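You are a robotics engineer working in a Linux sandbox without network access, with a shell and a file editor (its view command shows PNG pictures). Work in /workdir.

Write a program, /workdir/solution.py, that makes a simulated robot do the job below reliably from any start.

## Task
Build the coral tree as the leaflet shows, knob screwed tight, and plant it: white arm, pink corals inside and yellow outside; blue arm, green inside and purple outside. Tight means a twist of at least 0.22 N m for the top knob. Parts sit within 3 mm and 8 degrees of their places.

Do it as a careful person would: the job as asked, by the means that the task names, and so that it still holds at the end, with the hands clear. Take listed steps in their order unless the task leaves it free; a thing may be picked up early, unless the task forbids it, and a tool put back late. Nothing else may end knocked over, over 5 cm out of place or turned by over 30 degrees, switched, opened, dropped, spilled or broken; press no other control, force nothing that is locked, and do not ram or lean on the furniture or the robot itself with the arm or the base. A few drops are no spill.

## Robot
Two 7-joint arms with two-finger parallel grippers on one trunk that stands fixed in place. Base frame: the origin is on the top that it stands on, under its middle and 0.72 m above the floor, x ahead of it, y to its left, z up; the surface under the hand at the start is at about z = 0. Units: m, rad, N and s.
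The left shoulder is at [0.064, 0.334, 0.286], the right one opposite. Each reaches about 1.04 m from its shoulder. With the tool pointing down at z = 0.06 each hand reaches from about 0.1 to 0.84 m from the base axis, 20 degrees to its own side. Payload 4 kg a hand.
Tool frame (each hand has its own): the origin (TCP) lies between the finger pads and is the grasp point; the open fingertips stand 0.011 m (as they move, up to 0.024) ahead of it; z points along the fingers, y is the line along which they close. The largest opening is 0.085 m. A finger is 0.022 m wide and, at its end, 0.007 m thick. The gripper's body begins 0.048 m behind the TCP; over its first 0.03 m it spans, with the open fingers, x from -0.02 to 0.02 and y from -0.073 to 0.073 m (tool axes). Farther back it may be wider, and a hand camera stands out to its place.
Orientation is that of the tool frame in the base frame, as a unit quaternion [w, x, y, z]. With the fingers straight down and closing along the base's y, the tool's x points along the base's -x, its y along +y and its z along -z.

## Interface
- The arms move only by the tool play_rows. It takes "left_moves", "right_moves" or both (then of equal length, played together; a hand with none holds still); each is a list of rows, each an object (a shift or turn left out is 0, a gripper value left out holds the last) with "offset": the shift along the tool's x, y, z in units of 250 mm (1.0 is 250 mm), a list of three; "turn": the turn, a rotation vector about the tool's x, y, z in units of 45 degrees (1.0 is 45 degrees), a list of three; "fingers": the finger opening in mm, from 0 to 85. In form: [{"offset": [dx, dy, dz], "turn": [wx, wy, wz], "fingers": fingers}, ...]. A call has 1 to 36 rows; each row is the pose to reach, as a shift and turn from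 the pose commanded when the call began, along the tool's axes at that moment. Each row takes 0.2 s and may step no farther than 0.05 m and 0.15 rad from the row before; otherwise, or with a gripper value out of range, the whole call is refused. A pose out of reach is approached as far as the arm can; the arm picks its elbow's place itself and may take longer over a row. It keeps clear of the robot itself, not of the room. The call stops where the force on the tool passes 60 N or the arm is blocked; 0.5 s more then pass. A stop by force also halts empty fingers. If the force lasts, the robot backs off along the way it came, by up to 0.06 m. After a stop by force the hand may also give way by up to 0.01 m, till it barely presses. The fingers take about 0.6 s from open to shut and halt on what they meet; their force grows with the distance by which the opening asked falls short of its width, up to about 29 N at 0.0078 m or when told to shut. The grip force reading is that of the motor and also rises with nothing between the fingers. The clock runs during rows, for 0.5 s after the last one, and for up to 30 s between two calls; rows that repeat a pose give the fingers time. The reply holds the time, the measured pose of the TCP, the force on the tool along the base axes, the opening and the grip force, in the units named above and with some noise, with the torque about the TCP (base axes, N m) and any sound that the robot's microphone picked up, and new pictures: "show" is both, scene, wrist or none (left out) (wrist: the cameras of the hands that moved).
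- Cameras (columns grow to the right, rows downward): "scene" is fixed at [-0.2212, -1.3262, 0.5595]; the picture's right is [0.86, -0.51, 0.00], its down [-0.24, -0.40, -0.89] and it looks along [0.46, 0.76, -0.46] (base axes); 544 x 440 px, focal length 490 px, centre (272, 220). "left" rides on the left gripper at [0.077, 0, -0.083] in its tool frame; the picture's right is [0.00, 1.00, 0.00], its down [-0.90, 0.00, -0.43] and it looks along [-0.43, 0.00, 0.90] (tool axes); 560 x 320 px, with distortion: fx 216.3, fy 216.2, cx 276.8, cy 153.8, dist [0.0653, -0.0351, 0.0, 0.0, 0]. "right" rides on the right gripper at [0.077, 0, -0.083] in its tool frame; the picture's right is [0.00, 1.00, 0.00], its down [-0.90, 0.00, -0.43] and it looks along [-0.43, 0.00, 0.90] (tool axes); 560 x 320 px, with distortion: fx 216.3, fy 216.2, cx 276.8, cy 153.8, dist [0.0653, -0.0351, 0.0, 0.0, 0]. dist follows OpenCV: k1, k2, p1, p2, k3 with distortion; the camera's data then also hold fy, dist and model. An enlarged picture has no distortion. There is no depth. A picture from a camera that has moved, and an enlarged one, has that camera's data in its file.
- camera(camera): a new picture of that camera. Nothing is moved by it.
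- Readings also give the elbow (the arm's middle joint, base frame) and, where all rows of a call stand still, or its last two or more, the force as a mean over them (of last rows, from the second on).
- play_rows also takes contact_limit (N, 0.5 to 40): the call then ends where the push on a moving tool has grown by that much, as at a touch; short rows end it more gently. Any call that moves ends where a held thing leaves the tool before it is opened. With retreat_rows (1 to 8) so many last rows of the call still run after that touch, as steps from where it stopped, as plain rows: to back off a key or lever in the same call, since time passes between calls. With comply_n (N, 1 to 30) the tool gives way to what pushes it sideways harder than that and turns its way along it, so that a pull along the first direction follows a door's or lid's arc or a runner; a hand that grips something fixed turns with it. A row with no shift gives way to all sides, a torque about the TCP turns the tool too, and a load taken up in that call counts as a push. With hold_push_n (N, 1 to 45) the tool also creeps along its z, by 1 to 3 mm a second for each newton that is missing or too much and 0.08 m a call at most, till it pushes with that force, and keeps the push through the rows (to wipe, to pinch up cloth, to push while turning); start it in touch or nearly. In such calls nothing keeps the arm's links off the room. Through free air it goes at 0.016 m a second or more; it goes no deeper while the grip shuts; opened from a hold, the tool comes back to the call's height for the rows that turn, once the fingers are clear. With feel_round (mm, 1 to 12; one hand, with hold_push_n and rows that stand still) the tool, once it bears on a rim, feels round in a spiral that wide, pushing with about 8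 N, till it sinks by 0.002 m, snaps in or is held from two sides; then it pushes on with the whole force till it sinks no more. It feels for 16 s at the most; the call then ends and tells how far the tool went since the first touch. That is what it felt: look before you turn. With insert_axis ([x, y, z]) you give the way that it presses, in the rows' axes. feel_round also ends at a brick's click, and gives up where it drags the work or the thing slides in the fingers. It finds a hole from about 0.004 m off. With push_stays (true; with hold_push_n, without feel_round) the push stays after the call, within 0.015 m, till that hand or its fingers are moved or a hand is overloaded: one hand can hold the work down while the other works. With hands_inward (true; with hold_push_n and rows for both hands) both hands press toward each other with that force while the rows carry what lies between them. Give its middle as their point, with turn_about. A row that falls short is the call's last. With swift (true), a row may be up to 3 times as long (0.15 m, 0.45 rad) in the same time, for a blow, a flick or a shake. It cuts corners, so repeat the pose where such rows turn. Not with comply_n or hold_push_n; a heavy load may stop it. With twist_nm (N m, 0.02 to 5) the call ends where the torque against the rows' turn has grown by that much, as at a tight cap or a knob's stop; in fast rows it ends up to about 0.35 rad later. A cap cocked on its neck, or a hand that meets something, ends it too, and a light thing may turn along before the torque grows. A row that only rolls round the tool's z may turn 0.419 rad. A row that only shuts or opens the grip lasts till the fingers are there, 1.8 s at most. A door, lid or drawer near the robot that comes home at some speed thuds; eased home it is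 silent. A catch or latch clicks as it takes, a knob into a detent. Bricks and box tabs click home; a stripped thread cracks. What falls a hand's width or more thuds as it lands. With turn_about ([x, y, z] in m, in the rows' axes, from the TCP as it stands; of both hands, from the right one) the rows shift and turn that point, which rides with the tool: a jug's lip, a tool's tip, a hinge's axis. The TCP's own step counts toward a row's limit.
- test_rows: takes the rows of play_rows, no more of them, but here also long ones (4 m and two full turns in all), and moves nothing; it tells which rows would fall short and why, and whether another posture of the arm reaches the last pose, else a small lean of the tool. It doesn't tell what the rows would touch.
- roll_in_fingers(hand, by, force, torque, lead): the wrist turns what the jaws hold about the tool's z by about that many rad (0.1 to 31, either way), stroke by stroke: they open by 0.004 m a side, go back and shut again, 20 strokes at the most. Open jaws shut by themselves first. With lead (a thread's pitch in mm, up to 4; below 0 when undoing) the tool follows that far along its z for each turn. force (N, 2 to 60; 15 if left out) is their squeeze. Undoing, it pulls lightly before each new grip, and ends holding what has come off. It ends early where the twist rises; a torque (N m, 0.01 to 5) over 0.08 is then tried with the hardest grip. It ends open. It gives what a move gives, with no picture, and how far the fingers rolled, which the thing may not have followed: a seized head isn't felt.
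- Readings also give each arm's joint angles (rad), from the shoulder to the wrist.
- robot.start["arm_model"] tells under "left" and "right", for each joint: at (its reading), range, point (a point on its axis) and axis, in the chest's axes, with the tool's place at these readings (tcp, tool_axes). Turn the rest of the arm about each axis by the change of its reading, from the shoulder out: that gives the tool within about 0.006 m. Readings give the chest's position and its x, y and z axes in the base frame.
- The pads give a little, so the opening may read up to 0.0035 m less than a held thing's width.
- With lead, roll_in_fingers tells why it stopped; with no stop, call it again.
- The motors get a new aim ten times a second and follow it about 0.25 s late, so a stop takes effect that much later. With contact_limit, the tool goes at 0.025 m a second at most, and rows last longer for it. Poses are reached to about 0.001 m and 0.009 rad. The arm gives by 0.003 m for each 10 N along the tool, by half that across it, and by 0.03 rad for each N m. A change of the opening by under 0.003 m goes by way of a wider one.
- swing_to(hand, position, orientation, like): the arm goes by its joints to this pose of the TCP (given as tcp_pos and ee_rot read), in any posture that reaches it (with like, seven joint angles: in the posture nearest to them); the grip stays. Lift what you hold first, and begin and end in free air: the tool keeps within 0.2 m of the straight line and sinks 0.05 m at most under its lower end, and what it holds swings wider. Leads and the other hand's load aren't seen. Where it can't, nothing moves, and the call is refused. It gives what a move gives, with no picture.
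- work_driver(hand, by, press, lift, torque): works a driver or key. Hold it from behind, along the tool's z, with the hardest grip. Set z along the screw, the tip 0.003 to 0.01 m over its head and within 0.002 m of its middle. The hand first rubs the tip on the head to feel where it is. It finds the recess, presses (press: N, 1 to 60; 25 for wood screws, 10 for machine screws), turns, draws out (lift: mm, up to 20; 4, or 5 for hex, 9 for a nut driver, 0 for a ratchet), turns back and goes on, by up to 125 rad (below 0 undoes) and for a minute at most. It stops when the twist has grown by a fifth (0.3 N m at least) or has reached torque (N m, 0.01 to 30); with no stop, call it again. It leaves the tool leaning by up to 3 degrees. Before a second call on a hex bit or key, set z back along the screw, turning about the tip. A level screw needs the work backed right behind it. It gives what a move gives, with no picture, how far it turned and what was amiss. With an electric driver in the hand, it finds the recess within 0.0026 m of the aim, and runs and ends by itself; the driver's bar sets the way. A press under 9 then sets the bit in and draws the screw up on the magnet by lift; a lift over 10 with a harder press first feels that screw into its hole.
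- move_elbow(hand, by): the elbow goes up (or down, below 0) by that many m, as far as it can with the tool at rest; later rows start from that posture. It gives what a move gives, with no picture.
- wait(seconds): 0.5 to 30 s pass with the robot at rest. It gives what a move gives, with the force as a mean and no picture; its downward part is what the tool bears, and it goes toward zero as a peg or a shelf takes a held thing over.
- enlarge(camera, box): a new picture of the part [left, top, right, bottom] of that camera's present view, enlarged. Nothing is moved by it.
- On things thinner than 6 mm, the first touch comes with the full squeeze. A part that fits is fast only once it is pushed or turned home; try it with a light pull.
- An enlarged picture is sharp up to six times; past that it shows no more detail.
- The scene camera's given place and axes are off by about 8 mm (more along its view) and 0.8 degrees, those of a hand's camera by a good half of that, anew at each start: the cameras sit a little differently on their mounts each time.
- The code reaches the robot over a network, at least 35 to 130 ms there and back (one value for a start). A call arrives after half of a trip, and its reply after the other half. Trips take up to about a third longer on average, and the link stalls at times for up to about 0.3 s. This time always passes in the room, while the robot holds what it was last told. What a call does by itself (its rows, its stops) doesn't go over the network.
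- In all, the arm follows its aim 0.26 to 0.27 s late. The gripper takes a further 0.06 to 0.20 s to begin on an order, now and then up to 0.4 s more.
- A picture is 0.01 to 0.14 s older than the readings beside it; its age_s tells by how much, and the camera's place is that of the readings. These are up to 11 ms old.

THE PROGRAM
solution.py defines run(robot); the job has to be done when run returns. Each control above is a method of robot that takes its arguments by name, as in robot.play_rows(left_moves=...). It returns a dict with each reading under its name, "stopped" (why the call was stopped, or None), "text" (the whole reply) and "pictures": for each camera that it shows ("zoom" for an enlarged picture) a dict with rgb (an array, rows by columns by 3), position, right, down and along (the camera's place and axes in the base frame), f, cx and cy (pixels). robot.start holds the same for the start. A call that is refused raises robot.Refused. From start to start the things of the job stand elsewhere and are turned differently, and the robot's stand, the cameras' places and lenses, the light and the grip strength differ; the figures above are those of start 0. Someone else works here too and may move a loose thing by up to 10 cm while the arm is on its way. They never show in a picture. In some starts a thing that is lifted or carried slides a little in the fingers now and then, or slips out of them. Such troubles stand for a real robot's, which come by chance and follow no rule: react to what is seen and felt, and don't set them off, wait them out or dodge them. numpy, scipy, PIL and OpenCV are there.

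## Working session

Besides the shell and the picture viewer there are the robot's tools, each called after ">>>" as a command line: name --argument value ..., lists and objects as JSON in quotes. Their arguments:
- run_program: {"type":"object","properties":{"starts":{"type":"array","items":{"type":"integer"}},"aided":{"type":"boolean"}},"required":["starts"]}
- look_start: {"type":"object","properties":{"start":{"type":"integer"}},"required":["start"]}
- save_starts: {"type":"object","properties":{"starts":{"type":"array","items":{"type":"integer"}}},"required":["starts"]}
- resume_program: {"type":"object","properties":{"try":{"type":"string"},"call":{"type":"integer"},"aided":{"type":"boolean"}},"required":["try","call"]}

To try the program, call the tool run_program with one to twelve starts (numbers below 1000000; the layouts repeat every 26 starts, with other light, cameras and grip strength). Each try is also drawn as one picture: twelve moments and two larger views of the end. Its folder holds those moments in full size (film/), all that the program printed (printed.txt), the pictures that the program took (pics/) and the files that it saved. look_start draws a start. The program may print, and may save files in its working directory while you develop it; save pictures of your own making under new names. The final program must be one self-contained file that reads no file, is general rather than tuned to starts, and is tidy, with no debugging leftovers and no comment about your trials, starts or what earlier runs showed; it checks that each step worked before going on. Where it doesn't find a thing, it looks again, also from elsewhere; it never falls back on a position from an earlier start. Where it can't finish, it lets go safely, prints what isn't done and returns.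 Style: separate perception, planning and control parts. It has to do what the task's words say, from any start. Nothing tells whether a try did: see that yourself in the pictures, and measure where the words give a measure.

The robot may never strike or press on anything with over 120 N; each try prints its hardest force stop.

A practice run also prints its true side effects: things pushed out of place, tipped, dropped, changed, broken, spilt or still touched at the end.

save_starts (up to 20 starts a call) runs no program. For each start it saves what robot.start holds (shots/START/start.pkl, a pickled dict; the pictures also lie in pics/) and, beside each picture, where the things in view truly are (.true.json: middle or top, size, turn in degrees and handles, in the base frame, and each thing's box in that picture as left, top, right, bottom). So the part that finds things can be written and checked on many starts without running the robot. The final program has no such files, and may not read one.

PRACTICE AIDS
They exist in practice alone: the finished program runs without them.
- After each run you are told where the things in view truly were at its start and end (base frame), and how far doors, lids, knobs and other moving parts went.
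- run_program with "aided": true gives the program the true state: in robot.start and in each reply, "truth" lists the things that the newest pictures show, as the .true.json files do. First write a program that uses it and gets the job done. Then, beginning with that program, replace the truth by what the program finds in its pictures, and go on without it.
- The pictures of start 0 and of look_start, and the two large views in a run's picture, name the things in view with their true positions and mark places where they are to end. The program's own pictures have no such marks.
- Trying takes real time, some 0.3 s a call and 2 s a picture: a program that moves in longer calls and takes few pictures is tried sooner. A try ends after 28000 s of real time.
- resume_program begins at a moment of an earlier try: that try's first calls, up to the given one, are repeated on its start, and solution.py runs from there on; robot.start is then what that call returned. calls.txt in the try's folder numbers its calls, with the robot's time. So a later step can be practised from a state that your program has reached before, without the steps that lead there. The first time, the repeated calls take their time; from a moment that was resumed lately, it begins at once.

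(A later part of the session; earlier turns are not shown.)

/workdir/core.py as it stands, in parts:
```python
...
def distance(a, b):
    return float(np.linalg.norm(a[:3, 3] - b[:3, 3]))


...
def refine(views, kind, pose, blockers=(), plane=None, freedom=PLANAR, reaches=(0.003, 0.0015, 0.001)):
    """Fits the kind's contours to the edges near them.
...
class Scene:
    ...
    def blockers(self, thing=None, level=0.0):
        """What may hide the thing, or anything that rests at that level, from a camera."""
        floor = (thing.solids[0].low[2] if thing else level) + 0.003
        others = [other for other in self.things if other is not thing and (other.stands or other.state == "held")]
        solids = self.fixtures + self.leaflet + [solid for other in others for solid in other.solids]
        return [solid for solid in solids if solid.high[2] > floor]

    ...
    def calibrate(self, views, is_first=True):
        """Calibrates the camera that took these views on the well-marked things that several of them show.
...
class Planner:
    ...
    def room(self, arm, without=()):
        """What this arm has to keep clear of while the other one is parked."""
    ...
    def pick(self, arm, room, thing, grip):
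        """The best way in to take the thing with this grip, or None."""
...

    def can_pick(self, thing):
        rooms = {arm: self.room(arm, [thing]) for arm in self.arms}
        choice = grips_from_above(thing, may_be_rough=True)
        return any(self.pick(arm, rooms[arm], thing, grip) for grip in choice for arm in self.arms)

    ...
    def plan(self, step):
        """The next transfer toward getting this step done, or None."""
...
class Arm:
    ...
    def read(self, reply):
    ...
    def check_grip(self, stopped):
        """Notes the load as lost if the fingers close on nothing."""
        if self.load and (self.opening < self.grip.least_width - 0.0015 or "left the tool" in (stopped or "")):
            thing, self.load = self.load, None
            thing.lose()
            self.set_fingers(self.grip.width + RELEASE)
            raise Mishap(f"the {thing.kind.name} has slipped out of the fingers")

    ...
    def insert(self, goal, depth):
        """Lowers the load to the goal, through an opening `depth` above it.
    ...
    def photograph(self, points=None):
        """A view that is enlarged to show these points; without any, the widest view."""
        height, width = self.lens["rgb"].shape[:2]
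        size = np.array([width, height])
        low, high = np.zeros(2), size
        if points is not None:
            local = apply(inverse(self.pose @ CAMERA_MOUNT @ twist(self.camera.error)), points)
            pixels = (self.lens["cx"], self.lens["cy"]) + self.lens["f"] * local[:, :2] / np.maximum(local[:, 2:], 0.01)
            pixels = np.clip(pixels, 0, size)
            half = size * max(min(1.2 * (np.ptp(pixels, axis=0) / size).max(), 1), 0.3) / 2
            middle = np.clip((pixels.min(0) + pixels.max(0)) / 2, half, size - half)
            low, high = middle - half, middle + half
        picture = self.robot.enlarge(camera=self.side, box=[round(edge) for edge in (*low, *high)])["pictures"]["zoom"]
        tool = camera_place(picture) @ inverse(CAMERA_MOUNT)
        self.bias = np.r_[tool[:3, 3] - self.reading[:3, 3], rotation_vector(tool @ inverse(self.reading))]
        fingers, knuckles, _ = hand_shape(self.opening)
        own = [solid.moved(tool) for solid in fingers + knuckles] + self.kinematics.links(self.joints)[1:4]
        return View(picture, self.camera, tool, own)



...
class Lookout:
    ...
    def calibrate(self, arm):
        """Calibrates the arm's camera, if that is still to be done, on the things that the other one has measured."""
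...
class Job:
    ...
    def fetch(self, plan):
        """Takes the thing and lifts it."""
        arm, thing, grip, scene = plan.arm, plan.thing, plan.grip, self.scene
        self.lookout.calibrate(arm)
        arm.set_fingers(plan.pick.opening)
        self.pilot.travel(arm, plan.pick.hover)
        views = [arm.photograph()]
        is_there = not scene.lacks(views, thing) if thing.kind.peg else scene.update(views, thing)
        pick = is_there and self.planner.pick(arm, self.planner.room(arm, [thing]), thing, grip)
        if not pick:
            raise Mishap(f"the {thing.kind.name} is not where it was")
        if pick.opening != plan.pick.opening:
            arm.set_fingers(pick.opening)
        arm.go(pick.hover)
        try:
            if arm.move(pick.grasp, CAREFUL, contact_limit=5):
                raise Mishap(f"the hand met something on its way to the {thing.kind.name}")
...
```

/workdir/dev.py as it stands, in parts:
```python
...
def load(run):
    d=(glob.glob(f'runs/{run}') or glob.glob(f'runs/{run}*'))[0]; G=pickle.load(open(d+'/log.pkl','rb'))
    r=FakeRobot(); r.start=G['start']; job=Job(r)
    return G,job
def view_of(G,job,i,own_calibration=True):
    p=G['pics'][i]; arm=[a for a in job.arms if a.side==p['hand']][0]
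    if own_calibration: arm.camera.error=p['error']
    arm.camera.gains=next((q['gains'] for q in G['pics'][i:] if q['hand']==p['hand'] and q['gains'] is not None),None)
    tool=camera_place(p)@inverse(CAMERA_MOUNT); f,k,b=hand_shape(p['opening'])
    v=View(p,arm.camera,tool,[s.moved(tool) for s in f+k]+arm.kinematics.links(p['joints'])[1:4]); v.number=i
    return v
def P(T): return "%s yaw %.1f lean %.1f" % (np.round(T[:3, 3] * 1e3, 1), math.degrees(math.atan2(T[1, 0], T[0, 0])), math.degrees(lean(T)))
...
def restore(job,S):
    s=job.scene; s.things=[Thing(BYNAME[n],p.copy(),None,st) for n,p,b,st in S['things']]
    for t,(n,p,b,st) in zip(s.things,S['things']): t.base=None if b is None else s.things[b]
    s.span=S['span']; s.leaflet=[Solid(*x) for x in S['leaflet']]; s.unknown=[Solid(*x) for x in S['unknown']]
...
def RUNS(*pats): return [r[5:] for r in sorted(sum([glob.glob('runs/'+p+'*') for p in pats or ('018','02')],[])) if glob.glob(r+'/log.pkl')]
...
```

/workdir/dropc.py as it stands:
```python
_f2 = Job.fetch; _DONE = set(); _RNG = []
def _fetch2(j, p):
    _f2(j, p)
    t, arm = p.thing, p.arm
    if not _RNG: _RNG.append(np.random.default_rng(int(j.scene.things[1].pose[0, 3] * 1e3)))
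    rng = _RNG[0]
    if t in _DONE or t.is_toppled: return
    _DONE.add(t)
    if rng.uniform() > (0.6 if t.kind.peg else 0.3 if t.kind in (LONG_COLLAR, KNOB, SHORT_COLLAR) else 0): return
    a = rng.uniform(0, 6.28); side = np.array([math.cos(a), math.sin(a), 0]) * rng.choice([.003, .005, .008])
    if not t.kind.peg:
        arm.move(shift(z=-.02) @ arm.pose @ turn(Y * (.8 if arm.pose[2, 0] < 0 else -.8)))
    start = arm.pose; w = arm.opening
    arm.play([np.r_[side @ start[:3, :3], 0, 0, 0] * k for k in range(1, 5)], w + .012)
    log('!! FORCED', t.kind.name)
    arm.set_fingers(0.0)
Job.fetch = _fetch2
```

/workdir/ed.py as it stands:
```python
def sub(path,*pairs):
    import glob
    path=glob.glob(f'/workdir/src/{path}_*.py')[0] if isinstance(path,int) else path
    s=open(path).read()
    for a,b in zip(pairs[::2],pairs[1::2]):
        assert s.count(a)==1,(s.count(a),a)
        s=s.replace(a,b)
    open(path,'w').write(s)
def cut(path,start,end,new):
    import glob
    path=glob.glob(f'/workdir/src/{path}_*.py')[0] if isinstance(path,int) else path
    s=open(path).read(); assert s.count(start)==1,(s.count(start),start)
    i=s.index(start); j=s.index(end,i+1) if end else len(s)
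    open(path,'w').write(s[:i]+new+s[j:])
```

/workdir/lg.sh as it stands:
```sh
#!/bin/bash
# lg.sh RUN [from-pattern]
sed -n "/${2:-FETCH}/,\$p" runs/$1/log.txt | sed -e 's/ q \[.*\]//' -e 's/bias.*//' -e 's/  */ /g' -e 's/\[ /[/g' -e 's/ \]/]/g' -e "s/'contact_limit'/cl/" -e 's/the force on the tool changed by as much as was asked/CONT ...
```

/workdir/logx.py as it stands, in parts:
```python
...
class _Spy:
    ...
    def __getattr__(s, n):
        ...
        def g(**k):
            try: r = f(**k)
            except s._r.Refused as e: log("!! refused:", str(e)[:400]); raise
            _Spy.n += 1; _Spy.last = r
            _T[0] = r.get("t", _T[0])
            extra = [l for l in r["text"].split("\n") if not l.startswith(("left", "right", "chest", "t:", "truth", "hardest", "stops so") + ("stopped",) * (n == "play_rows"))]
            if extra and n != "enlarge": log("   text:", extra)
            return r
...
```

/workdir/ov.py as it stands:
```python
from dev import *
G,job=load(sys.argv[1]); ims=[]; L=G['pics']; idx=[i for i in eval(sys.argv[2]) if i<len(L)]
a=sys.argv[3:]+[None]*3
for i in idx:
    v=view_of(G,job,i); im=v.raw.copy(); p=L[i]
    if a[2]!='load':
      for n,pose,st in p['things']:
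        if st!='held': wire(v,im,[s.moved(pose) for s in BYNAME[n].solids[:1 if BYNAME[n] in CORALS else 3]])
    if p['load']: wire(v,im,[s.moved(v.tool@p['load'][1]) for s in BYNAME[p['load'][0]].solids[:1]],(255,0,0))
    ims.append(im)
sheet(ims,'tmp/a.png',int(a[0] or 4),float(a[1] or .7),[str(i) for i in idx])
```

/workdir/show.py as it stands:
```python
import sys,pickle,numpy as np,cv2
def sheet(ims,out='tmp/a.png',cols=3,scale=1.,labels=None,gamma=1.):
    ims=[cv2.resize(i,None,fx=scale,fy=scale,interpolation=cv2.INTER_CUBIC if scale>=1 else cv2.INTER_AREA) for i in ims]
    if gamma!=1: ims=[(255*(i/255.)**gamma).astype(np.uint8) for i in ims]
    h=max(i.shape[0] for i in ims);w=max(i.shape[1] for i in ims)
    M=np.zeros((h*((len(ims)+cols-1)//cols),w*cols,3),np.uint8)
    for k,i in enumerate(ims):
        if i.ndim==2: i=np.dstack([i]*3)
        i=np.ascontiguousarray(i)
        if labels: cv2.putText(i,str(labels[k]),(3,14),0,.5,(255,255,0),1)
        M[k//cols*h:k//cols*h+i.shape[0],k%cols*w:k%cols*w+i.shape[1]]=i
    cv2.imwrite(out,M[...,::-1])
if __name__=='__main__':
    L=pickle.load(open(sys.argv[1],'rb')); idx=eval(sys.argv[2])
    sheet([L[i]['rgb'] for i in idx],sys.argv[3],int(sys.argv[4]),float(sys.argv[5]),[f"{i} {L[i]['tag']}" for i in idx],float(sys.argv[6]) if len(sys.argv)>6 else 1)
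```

```bash
cd /workdir && ./lg.sh 027_start115 " 943.0 FETCH" 260 | head -24; echo; ./lg.sh 027_start115 " 276.4 FETCH" 200 | sed -n '10,26p'; echo; ./lg.sh 027_start120 " 631.1 FETCH" 200 | head -22
```

```text
 943.0 FETCH yellow coral left tilt -0 off 0 gap 11 cost 0.72 (pick 0.00) from [403.2 247.9 22.] yaw 4.1 lean 0.0 to [290.8 -251. 74.] yaw -150.1 lean 0.0
 945.0 play 1 #343 l [290.4 -129.5 338.8] yaw 89.9 lean 175.1 err [-0.1 -0.3 0.3] F [-0.6 -0.4 0.4] M [-0.01 -0.03 -0.03] op 49.5 
 949.0 swing #344 l [403. 248.5 127.8] yaw 79.1 lean 179.7 err [-0.2 0.5 0.2] F [0.2 0.1 -0.3] M [-0.02 0. 0.] op 49.5 
 949.0 pic 65 attempt/_fetch/fetch 
 949.0 lacks yellow coral False (array([[0. , 0. , 0.57, 0.]]), array([0.59]))
 950.1 play 2 #346 l [403.1 247.6 127.8] yaw 79.2 lean 180.0 err [-0.1 -0.3 0.2] F [0.6 0.9 -0.3] M [-0.01 -0.03 -0.01] op 49.5 
 954.2 play 17 {cl: 5} #347 l [402.8 247.9 47.9] yaw 79.2 lean 180.0 err [-0.4 -0. 0.3] F [0.1 0.2 0.5] M [-0.06 -0.02 -0.01] op 49.5 
 955.4 play 1 #348 l [403.5 247.8 48.2] yaw 79.2 lean 179.9 err [0.3 -0.1 0.6] F [1.6 -0.2 0.6] M [-0.03 0. -0.02] op 26.9 
 956.8 play 4 #349 l [403.2 247.5 68.] yaw 79.2 lean 179.9 err [0. -0.4 0.4] F [-0.3 -0.2 0.7] M [-0.01 0.01 0.] op 26.9 
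 958.0 play 3 #350 l [402.7 247.9 128.] yaw 79.2 lean 179.9 err [-0.5 -0. 0.4] F [0.3 -0.5 0.7] M [0.02 0.03 0.01] op 26.9 
 964.0 swing #351 l [290.7 -250.8 240.4] yaw -74.8 lean 179.7 err [-0. 0.1 0.2] F [-0.1 -0.1 -0.2] M [-0.01 0.02 -0.03] op 26.9 
 965.4 play 4 #352 l [291.8 -250.3 160.3] yaw -74.8 lean 179.8 err [1. 0.6 0.1] F [0.4 -0.3 0.2] M [-0.07 0.03 0.02] op 26.9 
 965.4 pic 66 attempt/deliver/check_aim 
 965.4 seen hole update_by_hole q 0.99 sight 1.00 col 0.00 d [0.28 -0.23 0.] tool [0.29 -0.21 -0.] rot [0.01 0.01 6.3]
 966.5 play 2 #354 l [292. -250.5 159.8] yaw -74.9 lean 179.8 err [0.9 0.6 -0.4] F [-0.4 0.1 -0.7] M [-0.02 0.01 0.01] op 26.9 
 968.5 play 7 {cl: 8} #355 l [290.6 -251.1 127.4] yaw -74.9 lean 179.8 err [-0.5 0. -0.8] F [0. -0.2 0.7] M [0. 0.01 0.02] op 26.9 
 970.0 play 4 {cl: 8} #356 l [291.1 -251.1 114.3] yaw -74.9 lean 179.6 err [-0. 0. 2.1] F [-2.2 2.3 3.3] M [0.08 0.05 0.01] op 26.9 
 971.4 play 6 {cl: 8} #357 l [290.9 -250.7 112.9] yaw -74.9 lean 179.7 err [-0.2 0.4 -0.] F [-1. 0.2 0.1] M [0.02 0.02 0.] op 26.9 stopped in row 4 (left hand): CONTACT; the commanded pose now lies on the row's line, as far along as the tool got
 990.0 text: ['the left tool went since the first touch: [-0.0003, -0.0004, 0.0]']
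 990.0 play 2 {'hold_push_n': 8, 'feel_round': 4} #358 l [290.7 -251.4 98.2] yaw -74.3 lean 179.6 err [0. 0. 0.] F [3. 1.6 6.5] M [0.05 -0.04 -0.05] op 26.9 the arm fell short
 991.5 play 1 #359 l [290.7 -251.4 98.2] yaw -74.3 lean 179.6 err [0. 0. 0.] F [-0.7 0.1 0.1] M [-0.02 -0.01 0.01] op 38.8 
 992.9 play 4 #360 l [287.9 -250.1 111.6] yaw -74.8 lean 179.8 err [0. 0. 0.] F [-0.1 -0.5 -0.1] M [-0.01 0.04 -0.02] op 39.0 the arm fell short
 994.3 play 4 #361 l [290.1 -252.5 178.7] yaw -74.3 lean 179.6 err [-0.6 -1.1 0.5] F [-0.4 -0.4 0.] M [0.02 0.01 -0.03] op 39.0 
 997.4 swing #362 l [273.8 -91. 327.2] yaw -59.9 lean 154.8 err [-0.1 0. -0.3] F [0.5 -0.2 -0.2] M [-0.02 0. 0.02] op 38.7 

 287.3 seen long collar is_at_hand q 0.63 sight 0.99 col 0.31 d [-4.92 -1.33 0.] tool [-3.28 -1.4 3.65] rot [3.96 0. 3.56]
 288.9 play 1 #120 l [173.2 -35. 46.9] yaw 31.0 lean 132.0 err [0.1 -0. 0.7] F [-0.5 -1.3 1.6] M [-0.04 0.03 0.] op 30.1 
 290.1 play 3 #121 l [173.3 -35.8 65.3] yaw 31.2 lean 132.1 err [0.5 -0.5 -0.7] F [-0.1 0. -1.1] M [0. -0.02 -0.02] op 30.1 
 291.3 play 3 #122 l [173.2 -35.5 125.8] yaw 31.2 lean 132.1 err [0.4 -0.2 -0.2] F [0. -0.1 0.1] M [0.02 -0.04 -0.03] op 30.1 
 295.4 swing #123 l [189.5 42.4 130.] yaw -85.3 lean 157.0 err [-0.1 0.2 -0.2] F [0.3 0.1 -0.5] M [-0.01 0.03 -0.02] op 30.1 
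 298.8 swing #124 l [277.6 -120.3 307.2] yaw -179.9 lean 131.9 err [0.3 -0.2 0.3] F [-0.9 -0.5 -0.9] M [0.02 0.01 0.03] op 30.1 
 300.0 play 3 #125 l [277.6 -120.7 266.4] yaw 179.9 lean 132.0 err [0.3 -0.6 -0.5] F [0.4 -0.1 -0.8] M [0. 0.02 -0.01] op 30.1 
 300.0 pic 29 attempt/deliver/check_aim 
 300.0 seen stand sight1 q 0.00 sight 0.21 col 0.00 d [-2.62 -1.49 0.] tool [1.75 -1.49 -1.95] rot [-0.96 0. -0.86]
 301.1 play 2 #127 l [277. -120.2 266.6] yaw 179.6 lean 132.1 err [-0.3 -0.1 -0.3] F [0.1 0.2 0.3] M [-0.01 -0.01 0.01] op 30.1 
 302.7 play 5 {cl: 8} #128 l [277.6 -119.9 243.4] yaw 179.7 lean 132.1 err [0.3 0.2 -0.5] F [-0.4 0.4 -0.2] M [-0.02 0.01 -0.03] op 30.1 
 307.1 play 19 {cl: 8} #129 l [277.4 -119.7 214.1] yaw -179.9 lean 132.2 err [0.1 0.4 0.] F [-1.6 0.9 -0.3] M [-0.01 0.05 0.] op 30.1 stopped in row 19 (left hand): CONTACT; the commanded pose now lie
 319.7 play 2 {'hold_push_n': 8, 'feel_round': 4} #130 l [275.1 -120.7 134.4] yaw -179.9 lean 132.1 err [0. 0. 0.] F [-2.8 -1.4 1.] M [-0.02 0. 0.01] op 30.1 the arm fell short
 322.9 play 13 {cl: 8} #131 l [275.2 -120.4 71.3] yaw -179.9 lean 132.1 err [0.1 0.3 0.4] F [-3.6 -0.2 1.4] M [-0.02 0.01 0.04] op 30.1 
 324.7 play 6 {cl: 8} #132 l [275.3 -120.9 59.9] yaw -179.9 lean 132.1 err [0.2 -0.2 0.7] F [-4. -0.4 0.9] M [-0.03 0.01 0.01] op 30.1 
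 326.7 play 1 #133 l [275.3 -120.8 59.8] yaw -179.9 lean 132.1 err [0.2 -0.1 0.6] F [0. -0.7 0.1] M [0.01 0.02 0.02] op 41.7 
 328.1 play 4 #134 l [277.7 -119.7 78.8] yaw -179.9 lean 132.1 err [2.6 1. -0.4] F [-0.2 0.5 0.1] M [-0.01 0. -0.02] op 41.7 

 631.1 FETCH number tag right tilt -30 off -1 gap 7 cost 3.61 (pick 2.50) from [430.4 -562.9 0.] yaw -9.9 lean 0.0 to [290.5 -519.6 161.] yaw -0.2 lean 0.0
 649.3 play 1 #269 r [430.7 -609.7 141.5] yaw -89.8 lean 174.8 err [0.2 0.3 1.3] F [-1.2 0.7 0.4] M [0.02 -0.01 -0.03] op 62.2 
 651.9 swing #270 r [412.1 -602.5 95.] yaw -115.0 lean 150.1 err [-0. -0.2 0.] F [-0.3 0.1 0.3] M [-0.03 0.03 -0.02] op 62.2 
 651.9 pic 54 attempt/_fetch/fetch 
 651.9 seen number tag sight1 q 0.98 sight 1.00 col 1.00 d [-0.01 -0. 0.] tool [0. 0.01 -0.] rot [-0.07 0. -0.13]
 651.9 !! fetch Mishap('the number tag is not where it was')
 662.1 swing #272 r [431. -597.8 230.2] yaw 90.1 lean 155.0 err [0.6 -0.1 -0.4] F [0.3 0.5 0.3] M [0.02 0.03 0.01] op 62.2 
 663.6 play 4 #273 r [430.1 -597.9 150.7] yaw 90.1 lean 154.9 err [-0.3 -0.2 0.1] F [0.8 -0.1 -0.3] M [0.01 0. -0.02] op 62.2 
 663.6 pic 55 eview/inspect/glance/look_at 
 674.8 swing #275 r [430.5 -610.5 179.6] yaw -89.7 lean 175.1 err [0. 0.2 -0.] F [0.3 0.8 -0.1] M [0. 0.01 0.02] op 62.2 
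 676.0 play 3 #276 r [430.5 -610.5 139.8] yaw -90.2 lean 175.1 err [0. 0.2 0.2] F [-0.1 0. 0.6] M [0.02 -0.01 0.01] op 61.5 
 676.0 pic 56 eview/inspect/glance/look_at 
 676.0 seen number tag sight2 q 0.97 sight 1.00 col 1.00 d [0.24 -0.13 0.] tool [-0.12 0.24 -0.06] rot [-0.05 0. 0.11]
 676.0 reviewed [('stand', '[290.5 -519.6 0.] yaw 89.8'), ('blue arm', '[290.5 -519.6 124.] yaw 179.7'), ('white arm', '[290.5 -519.6 62.] yaw -90.3'), ('tray', '[273.2 -185.7 0.] yaw 173.7')]
 676.0 FETCH number tag right tilt 38 off -3 gap 11 cost 4.90 (pick 3.10) from [430.7 -563. 0.] yaw -9.9 lean 0.0 to [290.5 -519.6 161.] yaw -0.2 lean 0.0
 694.3 play 1 #278 r [430.9 -609.8 139.2] yaw -90.1 lean 175.0 err [0.1 0.3 -0.1] F [1. 0.3 0.3] M [-0.03 0. -0.02] op 69.8 
 704.7 swing #279 r [378.7 -621.9 200.8] yaw 50.0 lean 141.9 err [0.2 0.1 0.5] F [0.7 0.6 -0.3] M [-0.02 -0.02 0.05] op 69.9 
 706.2 play 4 #280 r [378.2 -621.7 119.7] yaw 49.8 lean 141.7 err [-0.4 0.3 -0.6] F [-0.4 -0.1 -0.3] M [-0.01 -0.01 0.] op 69.9 
 707.2 play 2 #281 r [395.8 -605. 87.8] yaw 49.9 lean 141.9 err [0.3 0.1 -0.5] F [-0.3 0.7 0.8] M [0. 0. 0.01] op 69.7 
 707.2 pic 57 attempt/_fetch/fetch 
 707.2 seen number tag sight1 q 0.99 sight 1.00 col 1.00 d [-0.28 -0.2 0.] tool [-0.26 -0.09 -0.21] rot [-0.17 0. 0.21]
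 708.4 play 2 #283 r [395. -604.7 88.5] yaw 49.9 lean 141.8 err [-0.1 0.4 0.1] F [0. -0.4 0.1] M [-0.01 -0.02 0.04] op 69.7 
```

```bash
cd /workdir && for s in 111 119 115 148 106; do echo == $s; grep -h -E "update_by_hole|went since" runs/027_start$s/log.txt | sed -e 's/  */ /g' -e 's/rot.*//' | tail -15 | cut -c1-130; done; python - <<'EOF'
from dev import *
for r in RUNS('026','027'):
    G,job=load(r); print(r,[(h,[p['error']*1e3 for p in G['pics'] if p['hand']==h][-1:]) for h in ('right',)])
EOF
```

```text
== 111
 244.0 text: ['the left tool went since the first touch: [-0.001, 0.0008, -0.0201]']
 885.2 seen hole update_by_hole q 0.97 sight 1.00 col 0.00 d [1.43 0.9 0. ] tool [ 1.47 0.77 -0.31] 
 895.9 text: ['the right tool went since the first touch: [-0.0006, -0.002, -0.0177]']
 946.4 seen hole update_by_hole q 0.99 sight 1.00 col 0.00 d [ 0.49 -1.26 0. ] tool [ 1.23 -0.5 -0.26] 
 959.2 text: ['the right tool went since the first touch: [0.0001, 0.0047, -0.0173]']
 997.0 seen hole update_by_hole q 0.99 sight 1.00 col 0.00 d [-1.02 -1.23 0. ] tool [1.54 0.25 0.33] 
1034.9 seen hole update_by_hole q 0.99 sight 1.00 col 0.00 d [ 1.6 -0.56 0. ] tool [ 0.92 -1.41 -0.2 ] 
1047.8 text: ['the right tool went since the first touch: [-0.0007, 0.0039, -0.018]']
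1089.6 seen hole update_by_hole q 0.98 sight 1.00 col 0.00 d [ 1.98 -1.49 0. ] tool [2.01 1.45 0. ] 
1100.9 text: ['the right tool went since the first touch: [-0.0038, 0.0018, -0.0178]']
1139.6 seen hole update_by_hole q 0.98 sight 1.00 col 0.00 d [ 2.06 -1.03 0. ] tool [ 2.21 0.42 -0.47] 
1151.8 text: ['the right tool went since the first touch: [-0.0036, 0.0026, -0.0179]']
1189.5 seen hole update_by_hole q 0.98 sight 1.00 col 0.00 d [-1.01 -0.59 0. ] tool [ 1. -0.6 0. ] 
1222.3 seen hole update_by_hole q 0.99 sight 1.00 col 0.00 d [ 2.79 -0.72 0. ] tool [ 2.82 -0.07 -0.61] 
1233.8 text: ['the right tool went since the first touch: [-0.004, 0.0019, -0.0179]']
== 119
 417.0 text: ['the right tool went since the first touch: [-0.0007, 0.0035, -0.0107]']
 791.6 seen hole update_by_hole q 0.99 sight 1.00 col 0.00 d [0.51 0.45 0. ] tool [ 0.64 0.21 -0.13] 
 822.2 seen hole update_by_hole q 0.95 sight 1.00 col 0.00 d [-0.19 -0.25 0. ] tool [ 0.25 0.19 -0.05] 
 834.6 text: ['the right tool went since the first touch: [-0.0002, 0.0053, -0.0174]']
 877.1 seen hole update_by_hole q 0.97 sight 1.00 col 0.00 d [0.58 0.3 0. ] tool [ 0.54 0.34 -0.11] 
 905.6 seen hole update_by_hole q 0.96 sight 1.00 col 0.00 d [-0.18 0.05 0. ] tool [-0.04 0.18 0. ] 
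 935.9 seen hole update_by_hole q 0.99 sight 1.00 col 0.00 d [ 0.34 -0.12 0. ] tool [0.34 0.11 0. ] 
 967.2 seen hole update_by_hole q 0.98 sight 1.00 col 0.00 d [0.08 0.05 0. ] tool [ 0.08 -0.06 -0. ] 
 995.0 seen hole update_by_hole q 0.97 sight 1.00 col 0.00 d [-0.26 -0.09 0. ] tool [-0.26 0.09 -0. ] 
1024.7 seen hole update_by_hole q 0.99 sight 1.00 col 0.00 d [0.52 0.13 0. ] tool [ 0.46 -0.27 -0. ] 
== 115
 856.9 seen hole update_by_hole q 0.96 sight 1.00 col 0.00 d [0.18 0.18 0. ] tool [-0.13 -0.22 0.03] 
 867.4 text: ['the left tool went since the first touch: [-0.0011, 0.003, -0.0179]']
 914.7 seen hole update_by_hole q 0.99 sight 1.00 col 0.00 d [-0.45 1.65 0. ] tool [ 1.44 -0.88 -0.31] 
 923.1 text: ['the left tool went since the first touch: [0.0002, -0.0016, -0.0179]']
 965.4 seen hole update_by_hole q 0.99 sight 1.00 col 0.00 d [ 0.28 -0.23 0. ] tool [ 0.29 -0.21 -0. ] 
 990.0 text: ['the left tool went since the first touch: [-0.0003, -0.0004, 0.0]']
1037.7 seen hole update_by_hole q 0.99 sight 1.00 col 0.00 d [-0.64 1.17 0. ] tool [ 0.94 -0.93 -0.2 ] 
1066.9 seen hole update_by_hole q 0.99 sight 1.00 col 0.00 d [ 1.41 -0.57 0. ] tool [ 1.41 0.57 -0.01] 
1100.8 seen hole update_by_hole q 0.99 sight 1.00 col 0.00 d [-1.66 -0.58 0. ] tool [ 1.44 -0.98 -0.3 ] 
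1130.5 seen hole update_by_hole q 0.97 sight 1.00 col 0.00 d [ 0.42 -0.54 0. ] tool [-0.41 -0.54 -0. ] 
1164.5 seen hole update_by_hole q 0.98 sight 1.00 col 0.00 d [-0.14 0.42 0. ] tool [ 0.24 0.37 -0.05] 
== 148
 740.9 seen hole update_by_hole q 0.98 sight 1.00 col 0.00 d [ 0.87 -0.57 0. ] tool [ 0.75 -0.7 -0.16] 
 750.4 text: ['the right tool went since the first touch: [0.0003, 0.0026, -0.0179]']
 844.5 seen hole update_by_hole q 0.99 sight 1.00 col 0.00 d [-0.22 0.36 0. ] tool [ 0.33 -0.22 -0.13] 
 889.5 seen hole update_by_hole q 0.98 sight 1.00 col 0.00 d [ 1.06 -0.77 0. ] tool [ 1.02 -0.82 0. ] 
 935.7 seen hole update_by_hole q 0.99 sight 1.00 col 0.00 d [-1.11 0.57 0. ] tool [ 0.55 -1.11 -0.12] 
 976.0 seen hole update_by_hole q 0.98 sight 1.00 col 0.00 d [ 1.58 -0.19 0. ] tool [ 1.54 -0.22 -0.32] 
1007.4 seen hole update_by_hole q 0.98 sight 1.00 col 0.00 d [-0.53 0.43 0. ] tool [ 0.23 0.64 -0.09] 
1017.7 text: ['the right tool went since the first touch: [0.0032, 0.0013, -0.0179]']
1065.5 seen hole update_by_hole q 0.97 sight 1.00 col 0.00 d [0.98 0.11 0. ] tool [ 0.9 -0.36 -0.18] 
1097.0 seen hole update_by_hole q 0.99 sight 1.00 col 0.00 d [-0.33 0.29 0. ] tool [ 0.03 0.44 -0.01] 
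== 106
 769.0 seen hole update_by_hole q 0.99 sight 1.00 col 0.00 d [ 0.52 -0.38 0. ] tool [ 0.37 -0.52 -0.08] 
 802.8 seen hole update_by_hole q 0.99 sight 1.00 col 0.00 d [-0. 0.23 0. ] tool [ 0.2 -0.12 -0.04] 
 832.0 seen hole update_by_hole q 0.99 sight 1.00 col 0.00 d [ 0.1 -0.4 0. ] tool [ 0.4 -0.1 0. ] 
 863.1 seen hole update_by_hole q 0.99 sight 1.00 col 0.00 d [-0.21 0.44 0. ] tool [ 0.27 -0.4 -0.06] 
 896.9 seen hole update_by_hole q 0.99 sight 1.00 col 0.00 d [ 0.48 -0.21 0. ] tool [ 0.48 0.22 -0. ] 
 928.1 seen hole update_by_hole q 0.98 sight 1.00 col 0.00 d [0.33 0.22 0. ] tool [ 0.25 -0.3 -0.05] 
 939.5 text: ['the right tool went since the first touch: [-0.003, 0.0012, -0.0179]']
 976.9 seen hole update_by_hole q 1.00 sight 1.00 col 0.00 d [ 0.3 -0.46 0. ] tool [-0.3 -0.46 0. ] 
1008.8 seen hole update_by_hole q 0.99 sight 1.00 col 0.00 d [-0.17 -0.04 0. ] tool [0.17 0.01 0. ] 
026_start104 [('right', [array([ -0.63,  -0.36,  -0.09,  -3.1 , -14.76,  -2.07])])]
026_start105 [('right', [array([-3.16,  0.63, -6.63,  7.22, -0.68, -1.92])])]
026_start121 [('right', [array([-3.9 , -2.09,  4.14,  0.08,  5.71, 12.24])])]
026_start122 [('right', [array([-0.02, -7.22,  3.09, -2.65, -7.01,  2.45])])]
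026_start126 [('right', [array([  1.34,   3.29,   4.84,  -8.86, -11.6 ,  -1.45])])]
026_start127 [('right', [array([-4.24, -3.42, -7.61, -0.65, -1.4 , -4.96])])]
026_start128 [('right', [array([ -2.23,   2.77,  -5.56, -12.66,  -5.61,  -2.93])])]
026_start129 [('right', [array([ -2.04,  -2.2 ,  -6.66, -10.66,   0.4 ,   8.71])])]
027_start106 [('right', [array([ 1.94, -0.13,  6.65, -3.64,  1.21,  4.22])])]
027_start107 [('right', [array([ 1.69, -3.14, -2.78,  8.3 ,  5.86, -0.1 ])])]
027_start108 [('right', [array([ 1.1 ,  1.02, -6.  ,  3.89, 12.3 , -1.27])])]
027_start109 [('right', [array([-1.99,  2.57, -0.7 ,  6.36,  3.47, -3.33])])]
027_start111 [('right', [array([ -2.2 ,  -4.58,  -1.06, -11.76, -15.9 ,  -3.34])])]
027_start112 [('right', [array([-0.96, -2.8 ,  2.43, -6.78,  6.33,  4.02])])]
027_start115 [('right', [array([ 1.78, -0.78, -0.19, -3.69,  3.08,  2.45])])]
027_start119 [('right', [array([-1.28, -0.78, -6.42,  2.95, -0.01, -4.11])])]
027_start120 [('right', [array([-1.28, -0.12,  1.42, -2.81,  0.72, -0.56])])]
027_start148 [('right', [array([ 0.11, -0.06, -5.96,  6.47, -4.63,  0.73])])]
```

```bash
cd /workdir && grep -h -E "seen .* sight1|calibrat" runs/027_start111/log.txt | sed -e 's/  */ /g' -e 's/rot.*//' | head -40 | cut -c1-130; grep -h "pic " runs/027_start111/log.txt | sed -n '1,8p;60,70p' | cut -c1-130
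```

```text
 98.9 seen ballast weight sight1 q 0.82 sight 1.00 col 0.99 d [1.03 3.48 0. ] tool [ 3.25 1.46 -0.69] 
 117.4 seen stand sight1 q 0.66 sight 0.35 col 0.90 d [ 0.4 -0.63 0. ] tool [ 0.61 -0.4 -0.13] 
 139.7 seen ballast weight sight1 q 0.71 sight 1.00 col 0.98 d [ 2.08 -1.7 0. ] tool [ 2.28 0.52 -1.32] 
 177.4 pic 15 fetch/calibrate/look_at bias [-1.32 0.18 -0.84 -0.27 1.01 -0.26]
 177.4 pic 16 fetch/calibrate/look_at bias [-1.33 0.1 -0.94 -0.07 1.11 -0.26]
 185.6 pic 17 fetch/calibrate/look_at bias [-1.17 0.33 -0.72 -0.11 -0.94 -1.2 ]
 189.3 pic 18 fetch/calibrate/look_at bias [-1.12 -0.25 -0.33 -0.8 1.86 -0.52]
 201.9 pic 19 fetch/calibrate/look_at bias [-0.83 0.15 -0.65 -0.6 -0.41 -0.08]
 206.3 pic 20 fetch/calibrate/look_at bias [-1.18 0.02 -0.76 -0.83 0.34 1.46]
 214.9 seen ballast weight sight1 q 0.80 sight 1.00 col 0.98 d [-1.88 3.08 0. ] tool [-1.65 -3.07 -0.93] 
 235.3 seen stand sight1 q 0.94 sight 0.33 col 0.98 d [-1.12 1.43 0. ] tool [-1.23 1.12 -0.71] 
 274.4 seen number tag sight1 q 0.98 sight 1.00 col 1.00 d [-0.55 2.19 0. ] tool [-1.42 -1.62 -0.67] 
 283.9 seen long collar sight1 q 0.90 sight 1.00 col 0.89 d [-2.06 -3.13 0. ] tool [ 2.5 0.43 -2.76] 
 298.5 seen stand sight1 q 0.45 sight 0.36 col 0.95 d [-2.06 -0.83 0. ] tool [-1.38 0.85 1.52] 
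 329.9 seen long collar sight1 q 0.92 sight 1.00 col 0.99 d [ 1.84 -2.01 0. ] tool [ 2.16 1.59 -0.46] 
 358.8 seen white arm sight1 q 0.91 sight 0.75 col 0.99 d [-0.05 -0.62 0. ] tool [ 0.11 -0.61 -0.05] 
 403.9 seen white arm sight1 q 0.89 sight 0.75 col 1.00 d [ 0.8 -0.44 0. ] tool [ 0.79 0.34 -0.32] 
 419.9 seen stand sight1 q 0.00 sight 0.00 col 0.00 d [0. 0. 0.] tool [0. 0. 0.] 
 443.1 seen long collar sight1 q 0.68 sight 1.00 col 0.89 d [-2.36 -0.61 0. ] tool [ 1.15 1.74 -1.26] 
 456.2 seen stand sight1 q 0.70 sight 0.32 col 0.99 d [-0.81 -1.22 0. ] tool [ 0.83 0.81 -0.91] 
 480.1 seen blue arm sight1 q 0.86 sight 0.94 col 1.00 d [0.32 0.32 0. ] tool [-0.32 0.31 0.07] 
 519.0 seen blue arm sight1 q 0.89 sight 0.84 col 0.98 d [-0.91 -0.07 0. ] tool [ 0.89 -0.06 0.19] 
 531.3 seen stand sight1 q 0.91 sight 0.44 col 0.96 d [-0.37 0.07 0. ] tool [0.37 0.06 0.08] 
 556.2 seen short collar sight1 q 0.89 sight 1.00 col 0.98 d [-0.65 -3.29 0. ] tool [ 3.28 -0.23 -0.68] 
 567.5 seen stand sight1 q 0.78 sight 0.54 col 0.99 d [-0.92 -0.7 0. ] tool [ 0.69 0.91 -0.15] 
 585.9 seen number tag sight1 q 0.98 sight 1.00 col 1.00 d [ 3.25 -3.57 0. ] tool [ 4.82 -0.29 0.02] 
 598.3 seen stand sight1 q 0.93 sight 0.50 col 0.97 d [-0.39 0.69 0. ] tool [-0.79 -0.01 -0. ] 
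 615.3 seen top knob sight1 q 0.78 sight 1.00 col 0.94 d [0.02 0.82 0. ] tool [ 0.57 -0.58 0. ] 
 627.8 seen stand sight1 q 0.88 sight 0.69 col 0.95 d [-0.4 -0.1 0. ] tool [-0.4 0.1 -0. ] 
  25.2   pic 0 ld/survey/find_stand/look_at bias [ 0.37 -0.2   0.19  1.15  0.67 -1.25]
  25.2   pic 1 ld/survey/find_stand/look_at bias [ 0.47 -0.2   0.19  1.1   0.7  -1.25]
  30.3   pic 2 ld/survey/find_stand/look_at bias [ 0.21 -0.01  0.39  0.59  0.79 -1.01]
  33.0   pic 3 ld/survey/find_stand/look_at bias [ 0.18 -0.44  0.34 -4.15 -7.09 -0.12]
  37.5   pic 4 ld/survey/find_stand/look_at bias [ 0.42 -0.51  0.29  0.39  0.58  1.63]
  44.4   pic 5 build/survey/look_at bias [ 0.57  0.12  0.06 -0.13  0.17  0.53]
  55.3   pic 6 build/survey/look_at bias [ 0.29 -0.33  0.3  -1.75  0.28 -0.98]
  70.2   pic 7 eview/inspect/glance/look_at bias [ 0.52 -0.51  0.61  0.12  0.57 -1.63]
 627.8   pic 59 attempt/deliver/check_aim bias [ 0.02 -0.14  0.59  0.47  0.51 -1.8 ]
 830.2   pic 60 eview/inspect/glance/look_at bias [ 0.12  0.23  0.44  0.69  1.57 -0.83]
 843.3   pic 61 eview/inspect/glance/look_at bias [ 0.27 -0.54  0.44  0.63  0.08  0.28]
 847.5   pic 62 eview/inspect/glance/look_at bias [ 0.93 -0.76  0.39  0.13  0.04 -1.36]
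 862.5   pic 63 eview/inspect/glance/look_at bias [ 0.36  0.13  0.14  0.53  0.01 -0.15]
 871.0   pic 64 attempt/_fetch/fetch bias [ 0.32 -0.03  0.11  0.79 -0.19 -0.89]
 885.2   pic 65 attempt/deliver/check_aim bias [ 0.4  -0.34  0.36 -0.36  0.12 -0.3 ]
 907.5   pic 66 eview/inspect/glance/look_at bias [ 0.13  0.24  0.2  -0.1  -0.42 -0.21]
 918.5   pic 67 eview/inspect/glance/look_at bias [ 0.41 -0.42  0.4   0.09 -0.07 -0.31]
 930.1   pic 68 attempt/_fetch/fetch bias [ 0.45 -0.2   0.34 -0.99  0.31 -0.38]
 946.4   pic 69 attempt/deliver/check_aim bias [ 0.62  0.05  0.38  0.36  1.09 -1.36]
```

```bash
cd /workdir && cat > t43.py <<'EOF'
from dev import *
import core
def cal(G,job,idx,verbose=False):
    restore(job,G['events'][0][1]); sc=job.scene; arm=job.arms[0]; arm.camera.error=G['pics'][8]['error'].copy()
    V=[view_of(G,job,i,False) for i in idx]
    fc=core.fit_camera; got=[]
    def f(cam,groups,known):
        p=fc(cam,groups,known); got[:]=[groups,p]; return p
    core.fit_camera=f; sc.calibrate(V); core.fit_camera=fc
    if verbose:
        for g,p in zip(*got):
            t=min(sc.things,key=lambda t:distance(t.pose,p))
            print(t.kind.name,[(s.edges[0].view.number,round(s.quality,2),((refine([s.edges[0].view],t.kind,p,sc.blockers(t)).pose-p)[:2,3]*1e3).round(1).tolist()) for s in g])
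    return arm.camera.error*1e3
if __name__=='__main__':
    G,job=load(sys.argv[1])
    print([round(p['age_s'],2) if 'age_s' in p else None for p in G['pics'][:10]],G['pics'][8]['error']*1e3)
    for i in range(10):
        v=view_of(G,job,i); print(i,P(v.tool),v.focal)
    print(cal(G,job,range(1,7),True)); print(cal(G,job,range(1,9),True))
    for k in range(1,7): print(k,cal(G,job,[i for i in range(1,9) if i!=k]))
EOF
python t43.py 027_start111; python ov.py 027_start111 "range(1,9)" 3 .8
```

```text
[0.12, 0.11, 0.12, 0.11, 0.11, 0.11, 0.12, 0.12, 0.11, 0.12] [ -2.2   -4.58  -1.06 -11.76 -15.9   -3.34]
0 [ 290.5 -317.9  372.6] yaw 149.8 lean 155.1 199.1
1 [ 290.6 -317.9  372.6] yaw 149.8 lean 155.1 199.1
2 [ 257.8 -789.2  362.3] yaw 0.1 lean 155.0 240.9
3 [ 258.6 -509.9  362.3] yaw 0.1 lean 154.9 240.0
4 [ 263.4 -247.2  362.4] yaw 29.6 lean 155.1 240.9
5 [ 292.3 -517.8  220. ] yaw -90.0 lean 174.9 266.4
6 [ 291.4 -545.7  220.1] yaw 89.9 lean 174.8 265.3
7 [ 306.  -201.7  164.4] yaw 119.7 lean 154.8 258.5
8 [ 271.7 -141.1  163.9] yaw -59.7 lean 154.9 259.5
9 [ 413.8 -423.9  101.9] yaw 97.1 lean 168.0 199.1
stand [(1, 0.92, [-0.4, 1.0]), (2, 0.82, [-0.5, -0.1]), (3, 0.96, [0.8, -0.7]), (5, 0.73, [-0.3, 1.6]), (6, 0.76, [0.0, -0.5])]
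blue arm [(2, 0.92, [-0.8, 0.6]), (3, 0.92, [0.6, -0.3])]
white arm [(2, 0.95, [-0.5, 0.7]), (3, 0.95, [0.5, -0.8])]
number tag [(2, 0.98, [-0.4, -0.5]), (3, 0.98, [1.1, -0.7]), (4, 0.98, [-1.9, 2.2]), (6, 0.97, [0.2, 0.2])]
top knob [(1, 0.92, [0.5, -0.7]), (2, 0.83, [-0.1, 0.6]), (3, 0.93, [1.1, -1.0]), (4, 0.94, [-1.7, 0.5]), (5, 0.87, [0.2, 0.5])]
tray [(1, 0.74, [-0.2, -0.3]), (3, 0.6, [0.6, 0.3]), (4, 0.83, [-2.9, 0.9])]
[ -2.07  -5.55  -1.01 -14.01 -16.34  -3.1 ]
stand [(1, 0.94, [-0.4, 1.4]), (2, 0.86, [-0.4, -0.0]), (3, 0.97, [1.0, -0.5]), (5, 0.72, [-0.2, 2.0]), (6, 0.78, [-0.0, -0.9])]
blue arm [(2, 0.92, [-1.0, 0.7]), (3, 0.93, [0.7, -0.5])]
white arm [(2, 0.93, [-0.6, 0.6]), (3, 0.95, [0.5, -0.7])]
number tag [(2, 0.98, [-0.2, -0.2]), (3, 0.98, [1.5, -0.7]), (4, 0.98, [-1.6, 3.1]), (6, 0.97, [0.1, -0.0])]
top knob [(1, 0.98, [0.4, -0.6]), (2, 0.83, [-0.5, 1.0]), (3, 0.85, [1.3, -0.9]), (4, 0.94, [-1.5, 0.6]), (5, 0.88, [0.5, 0.5])]
tray [(1, 0.73, [0.3, -0.6]), (3, 0.6, [1.4, -0.2]), (4, 0.84, [-1.7, 0.6]), (7, 0.74, [-1.6, 0.3]), (8, 0.69, [-0.6, 0.0])]
[ -2.14  -3.3   -0.96  -8.79 -16.37  -4.05]
1 [ -2.01  -3.97  -0.83 -11.02 -16.96  -2.8 ]
2 [ -2.67  -2.89  -4.1   -7.69 -14.52  -9.17]
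3 [ -2.87  -1.82  -3.61  -3.36 -13.58  -6.36]
4 [ -1.83  -3.98  -0.47 -11.4  -17.75  -0.99]
5 [ -1.77  -3.16  -0.81  -8.88 -16.86  -3.5 ]
6 [ -1.95  -3.53  -0.91  -9.83 -17.21  -3.63]
```

View /workdir/tmp/a.png

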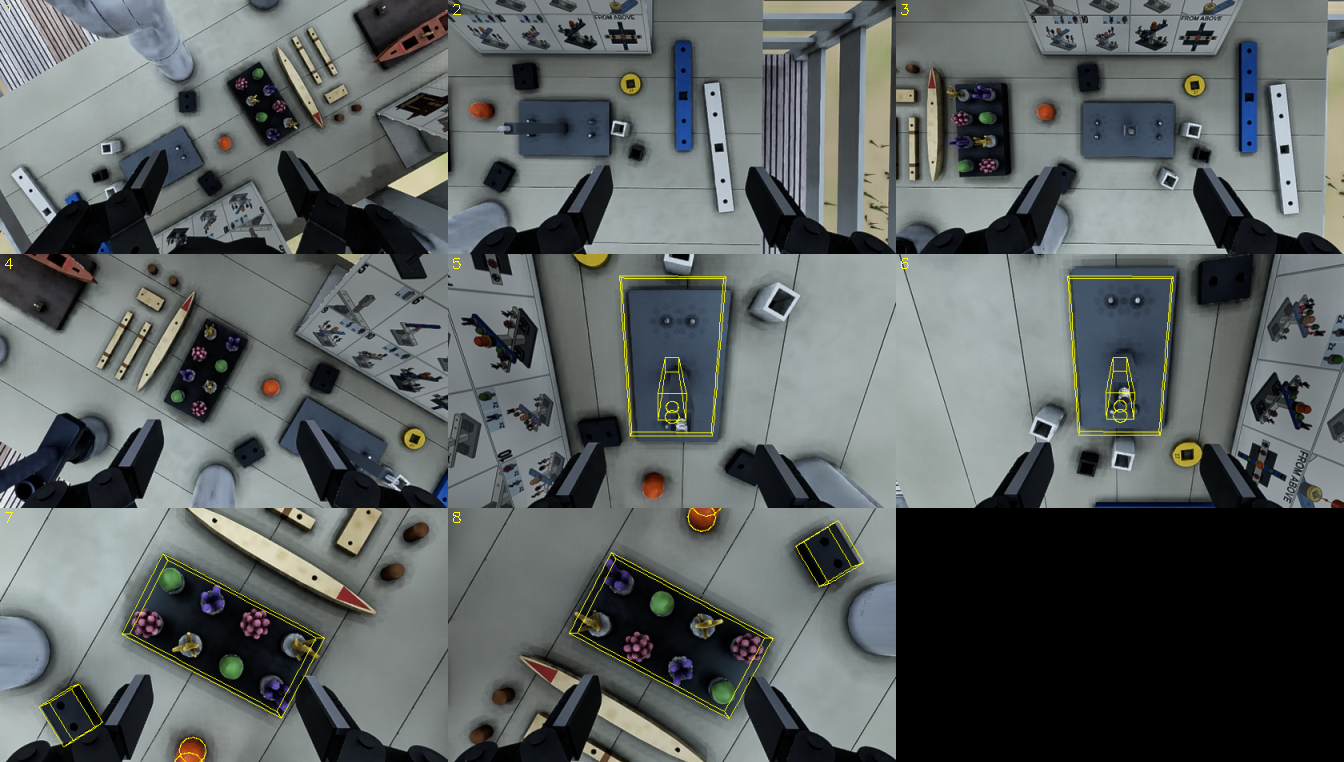

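```bash
cd /workdir && rm -rf tmp/src_027 && cp -r src tmp/src_027 && cat > /tmp/e.py <<'EOF'
import sys; sys.path.insert(0,'/workdir')
from ed import *
sub(6,'''        """A view that is enlarged to show these points; without any, the widest view."""
''','''        """A view, once the arm is at rest, that is enlarged to show these points; without any, the widest view."""
        self.check_grip(self.read(self.robot.wait(seconds=0.5)))
''')
sub(5,'''    def can_pick(self, thing):
''','''    def adjusted_pick(self, plan):
        """The plan's pick for the thing as a close look has shown it, which allows for smaller margins; or None."""
        self.leeway += 0.001
        return self.pick(plan.arm, self.room(plan.arm, [plan.thing]), plan.thing, plan.grip)

    def can_pick(self, thing):
''')
sub(7,'self.planner.pick(arm, self.planner.room(arm, [thing]), thing, grip)','self.planner.adjusted_pick(plan)')
EOF
python /tmp/e.py && sed -i 's/if extra and n != "enlarge"/if extra and n != "enlarge" and (n != "wait" or "heard" in str(extra))/' logx.py && python build.py logx.py dropc.py
```

```text
(no output)
```

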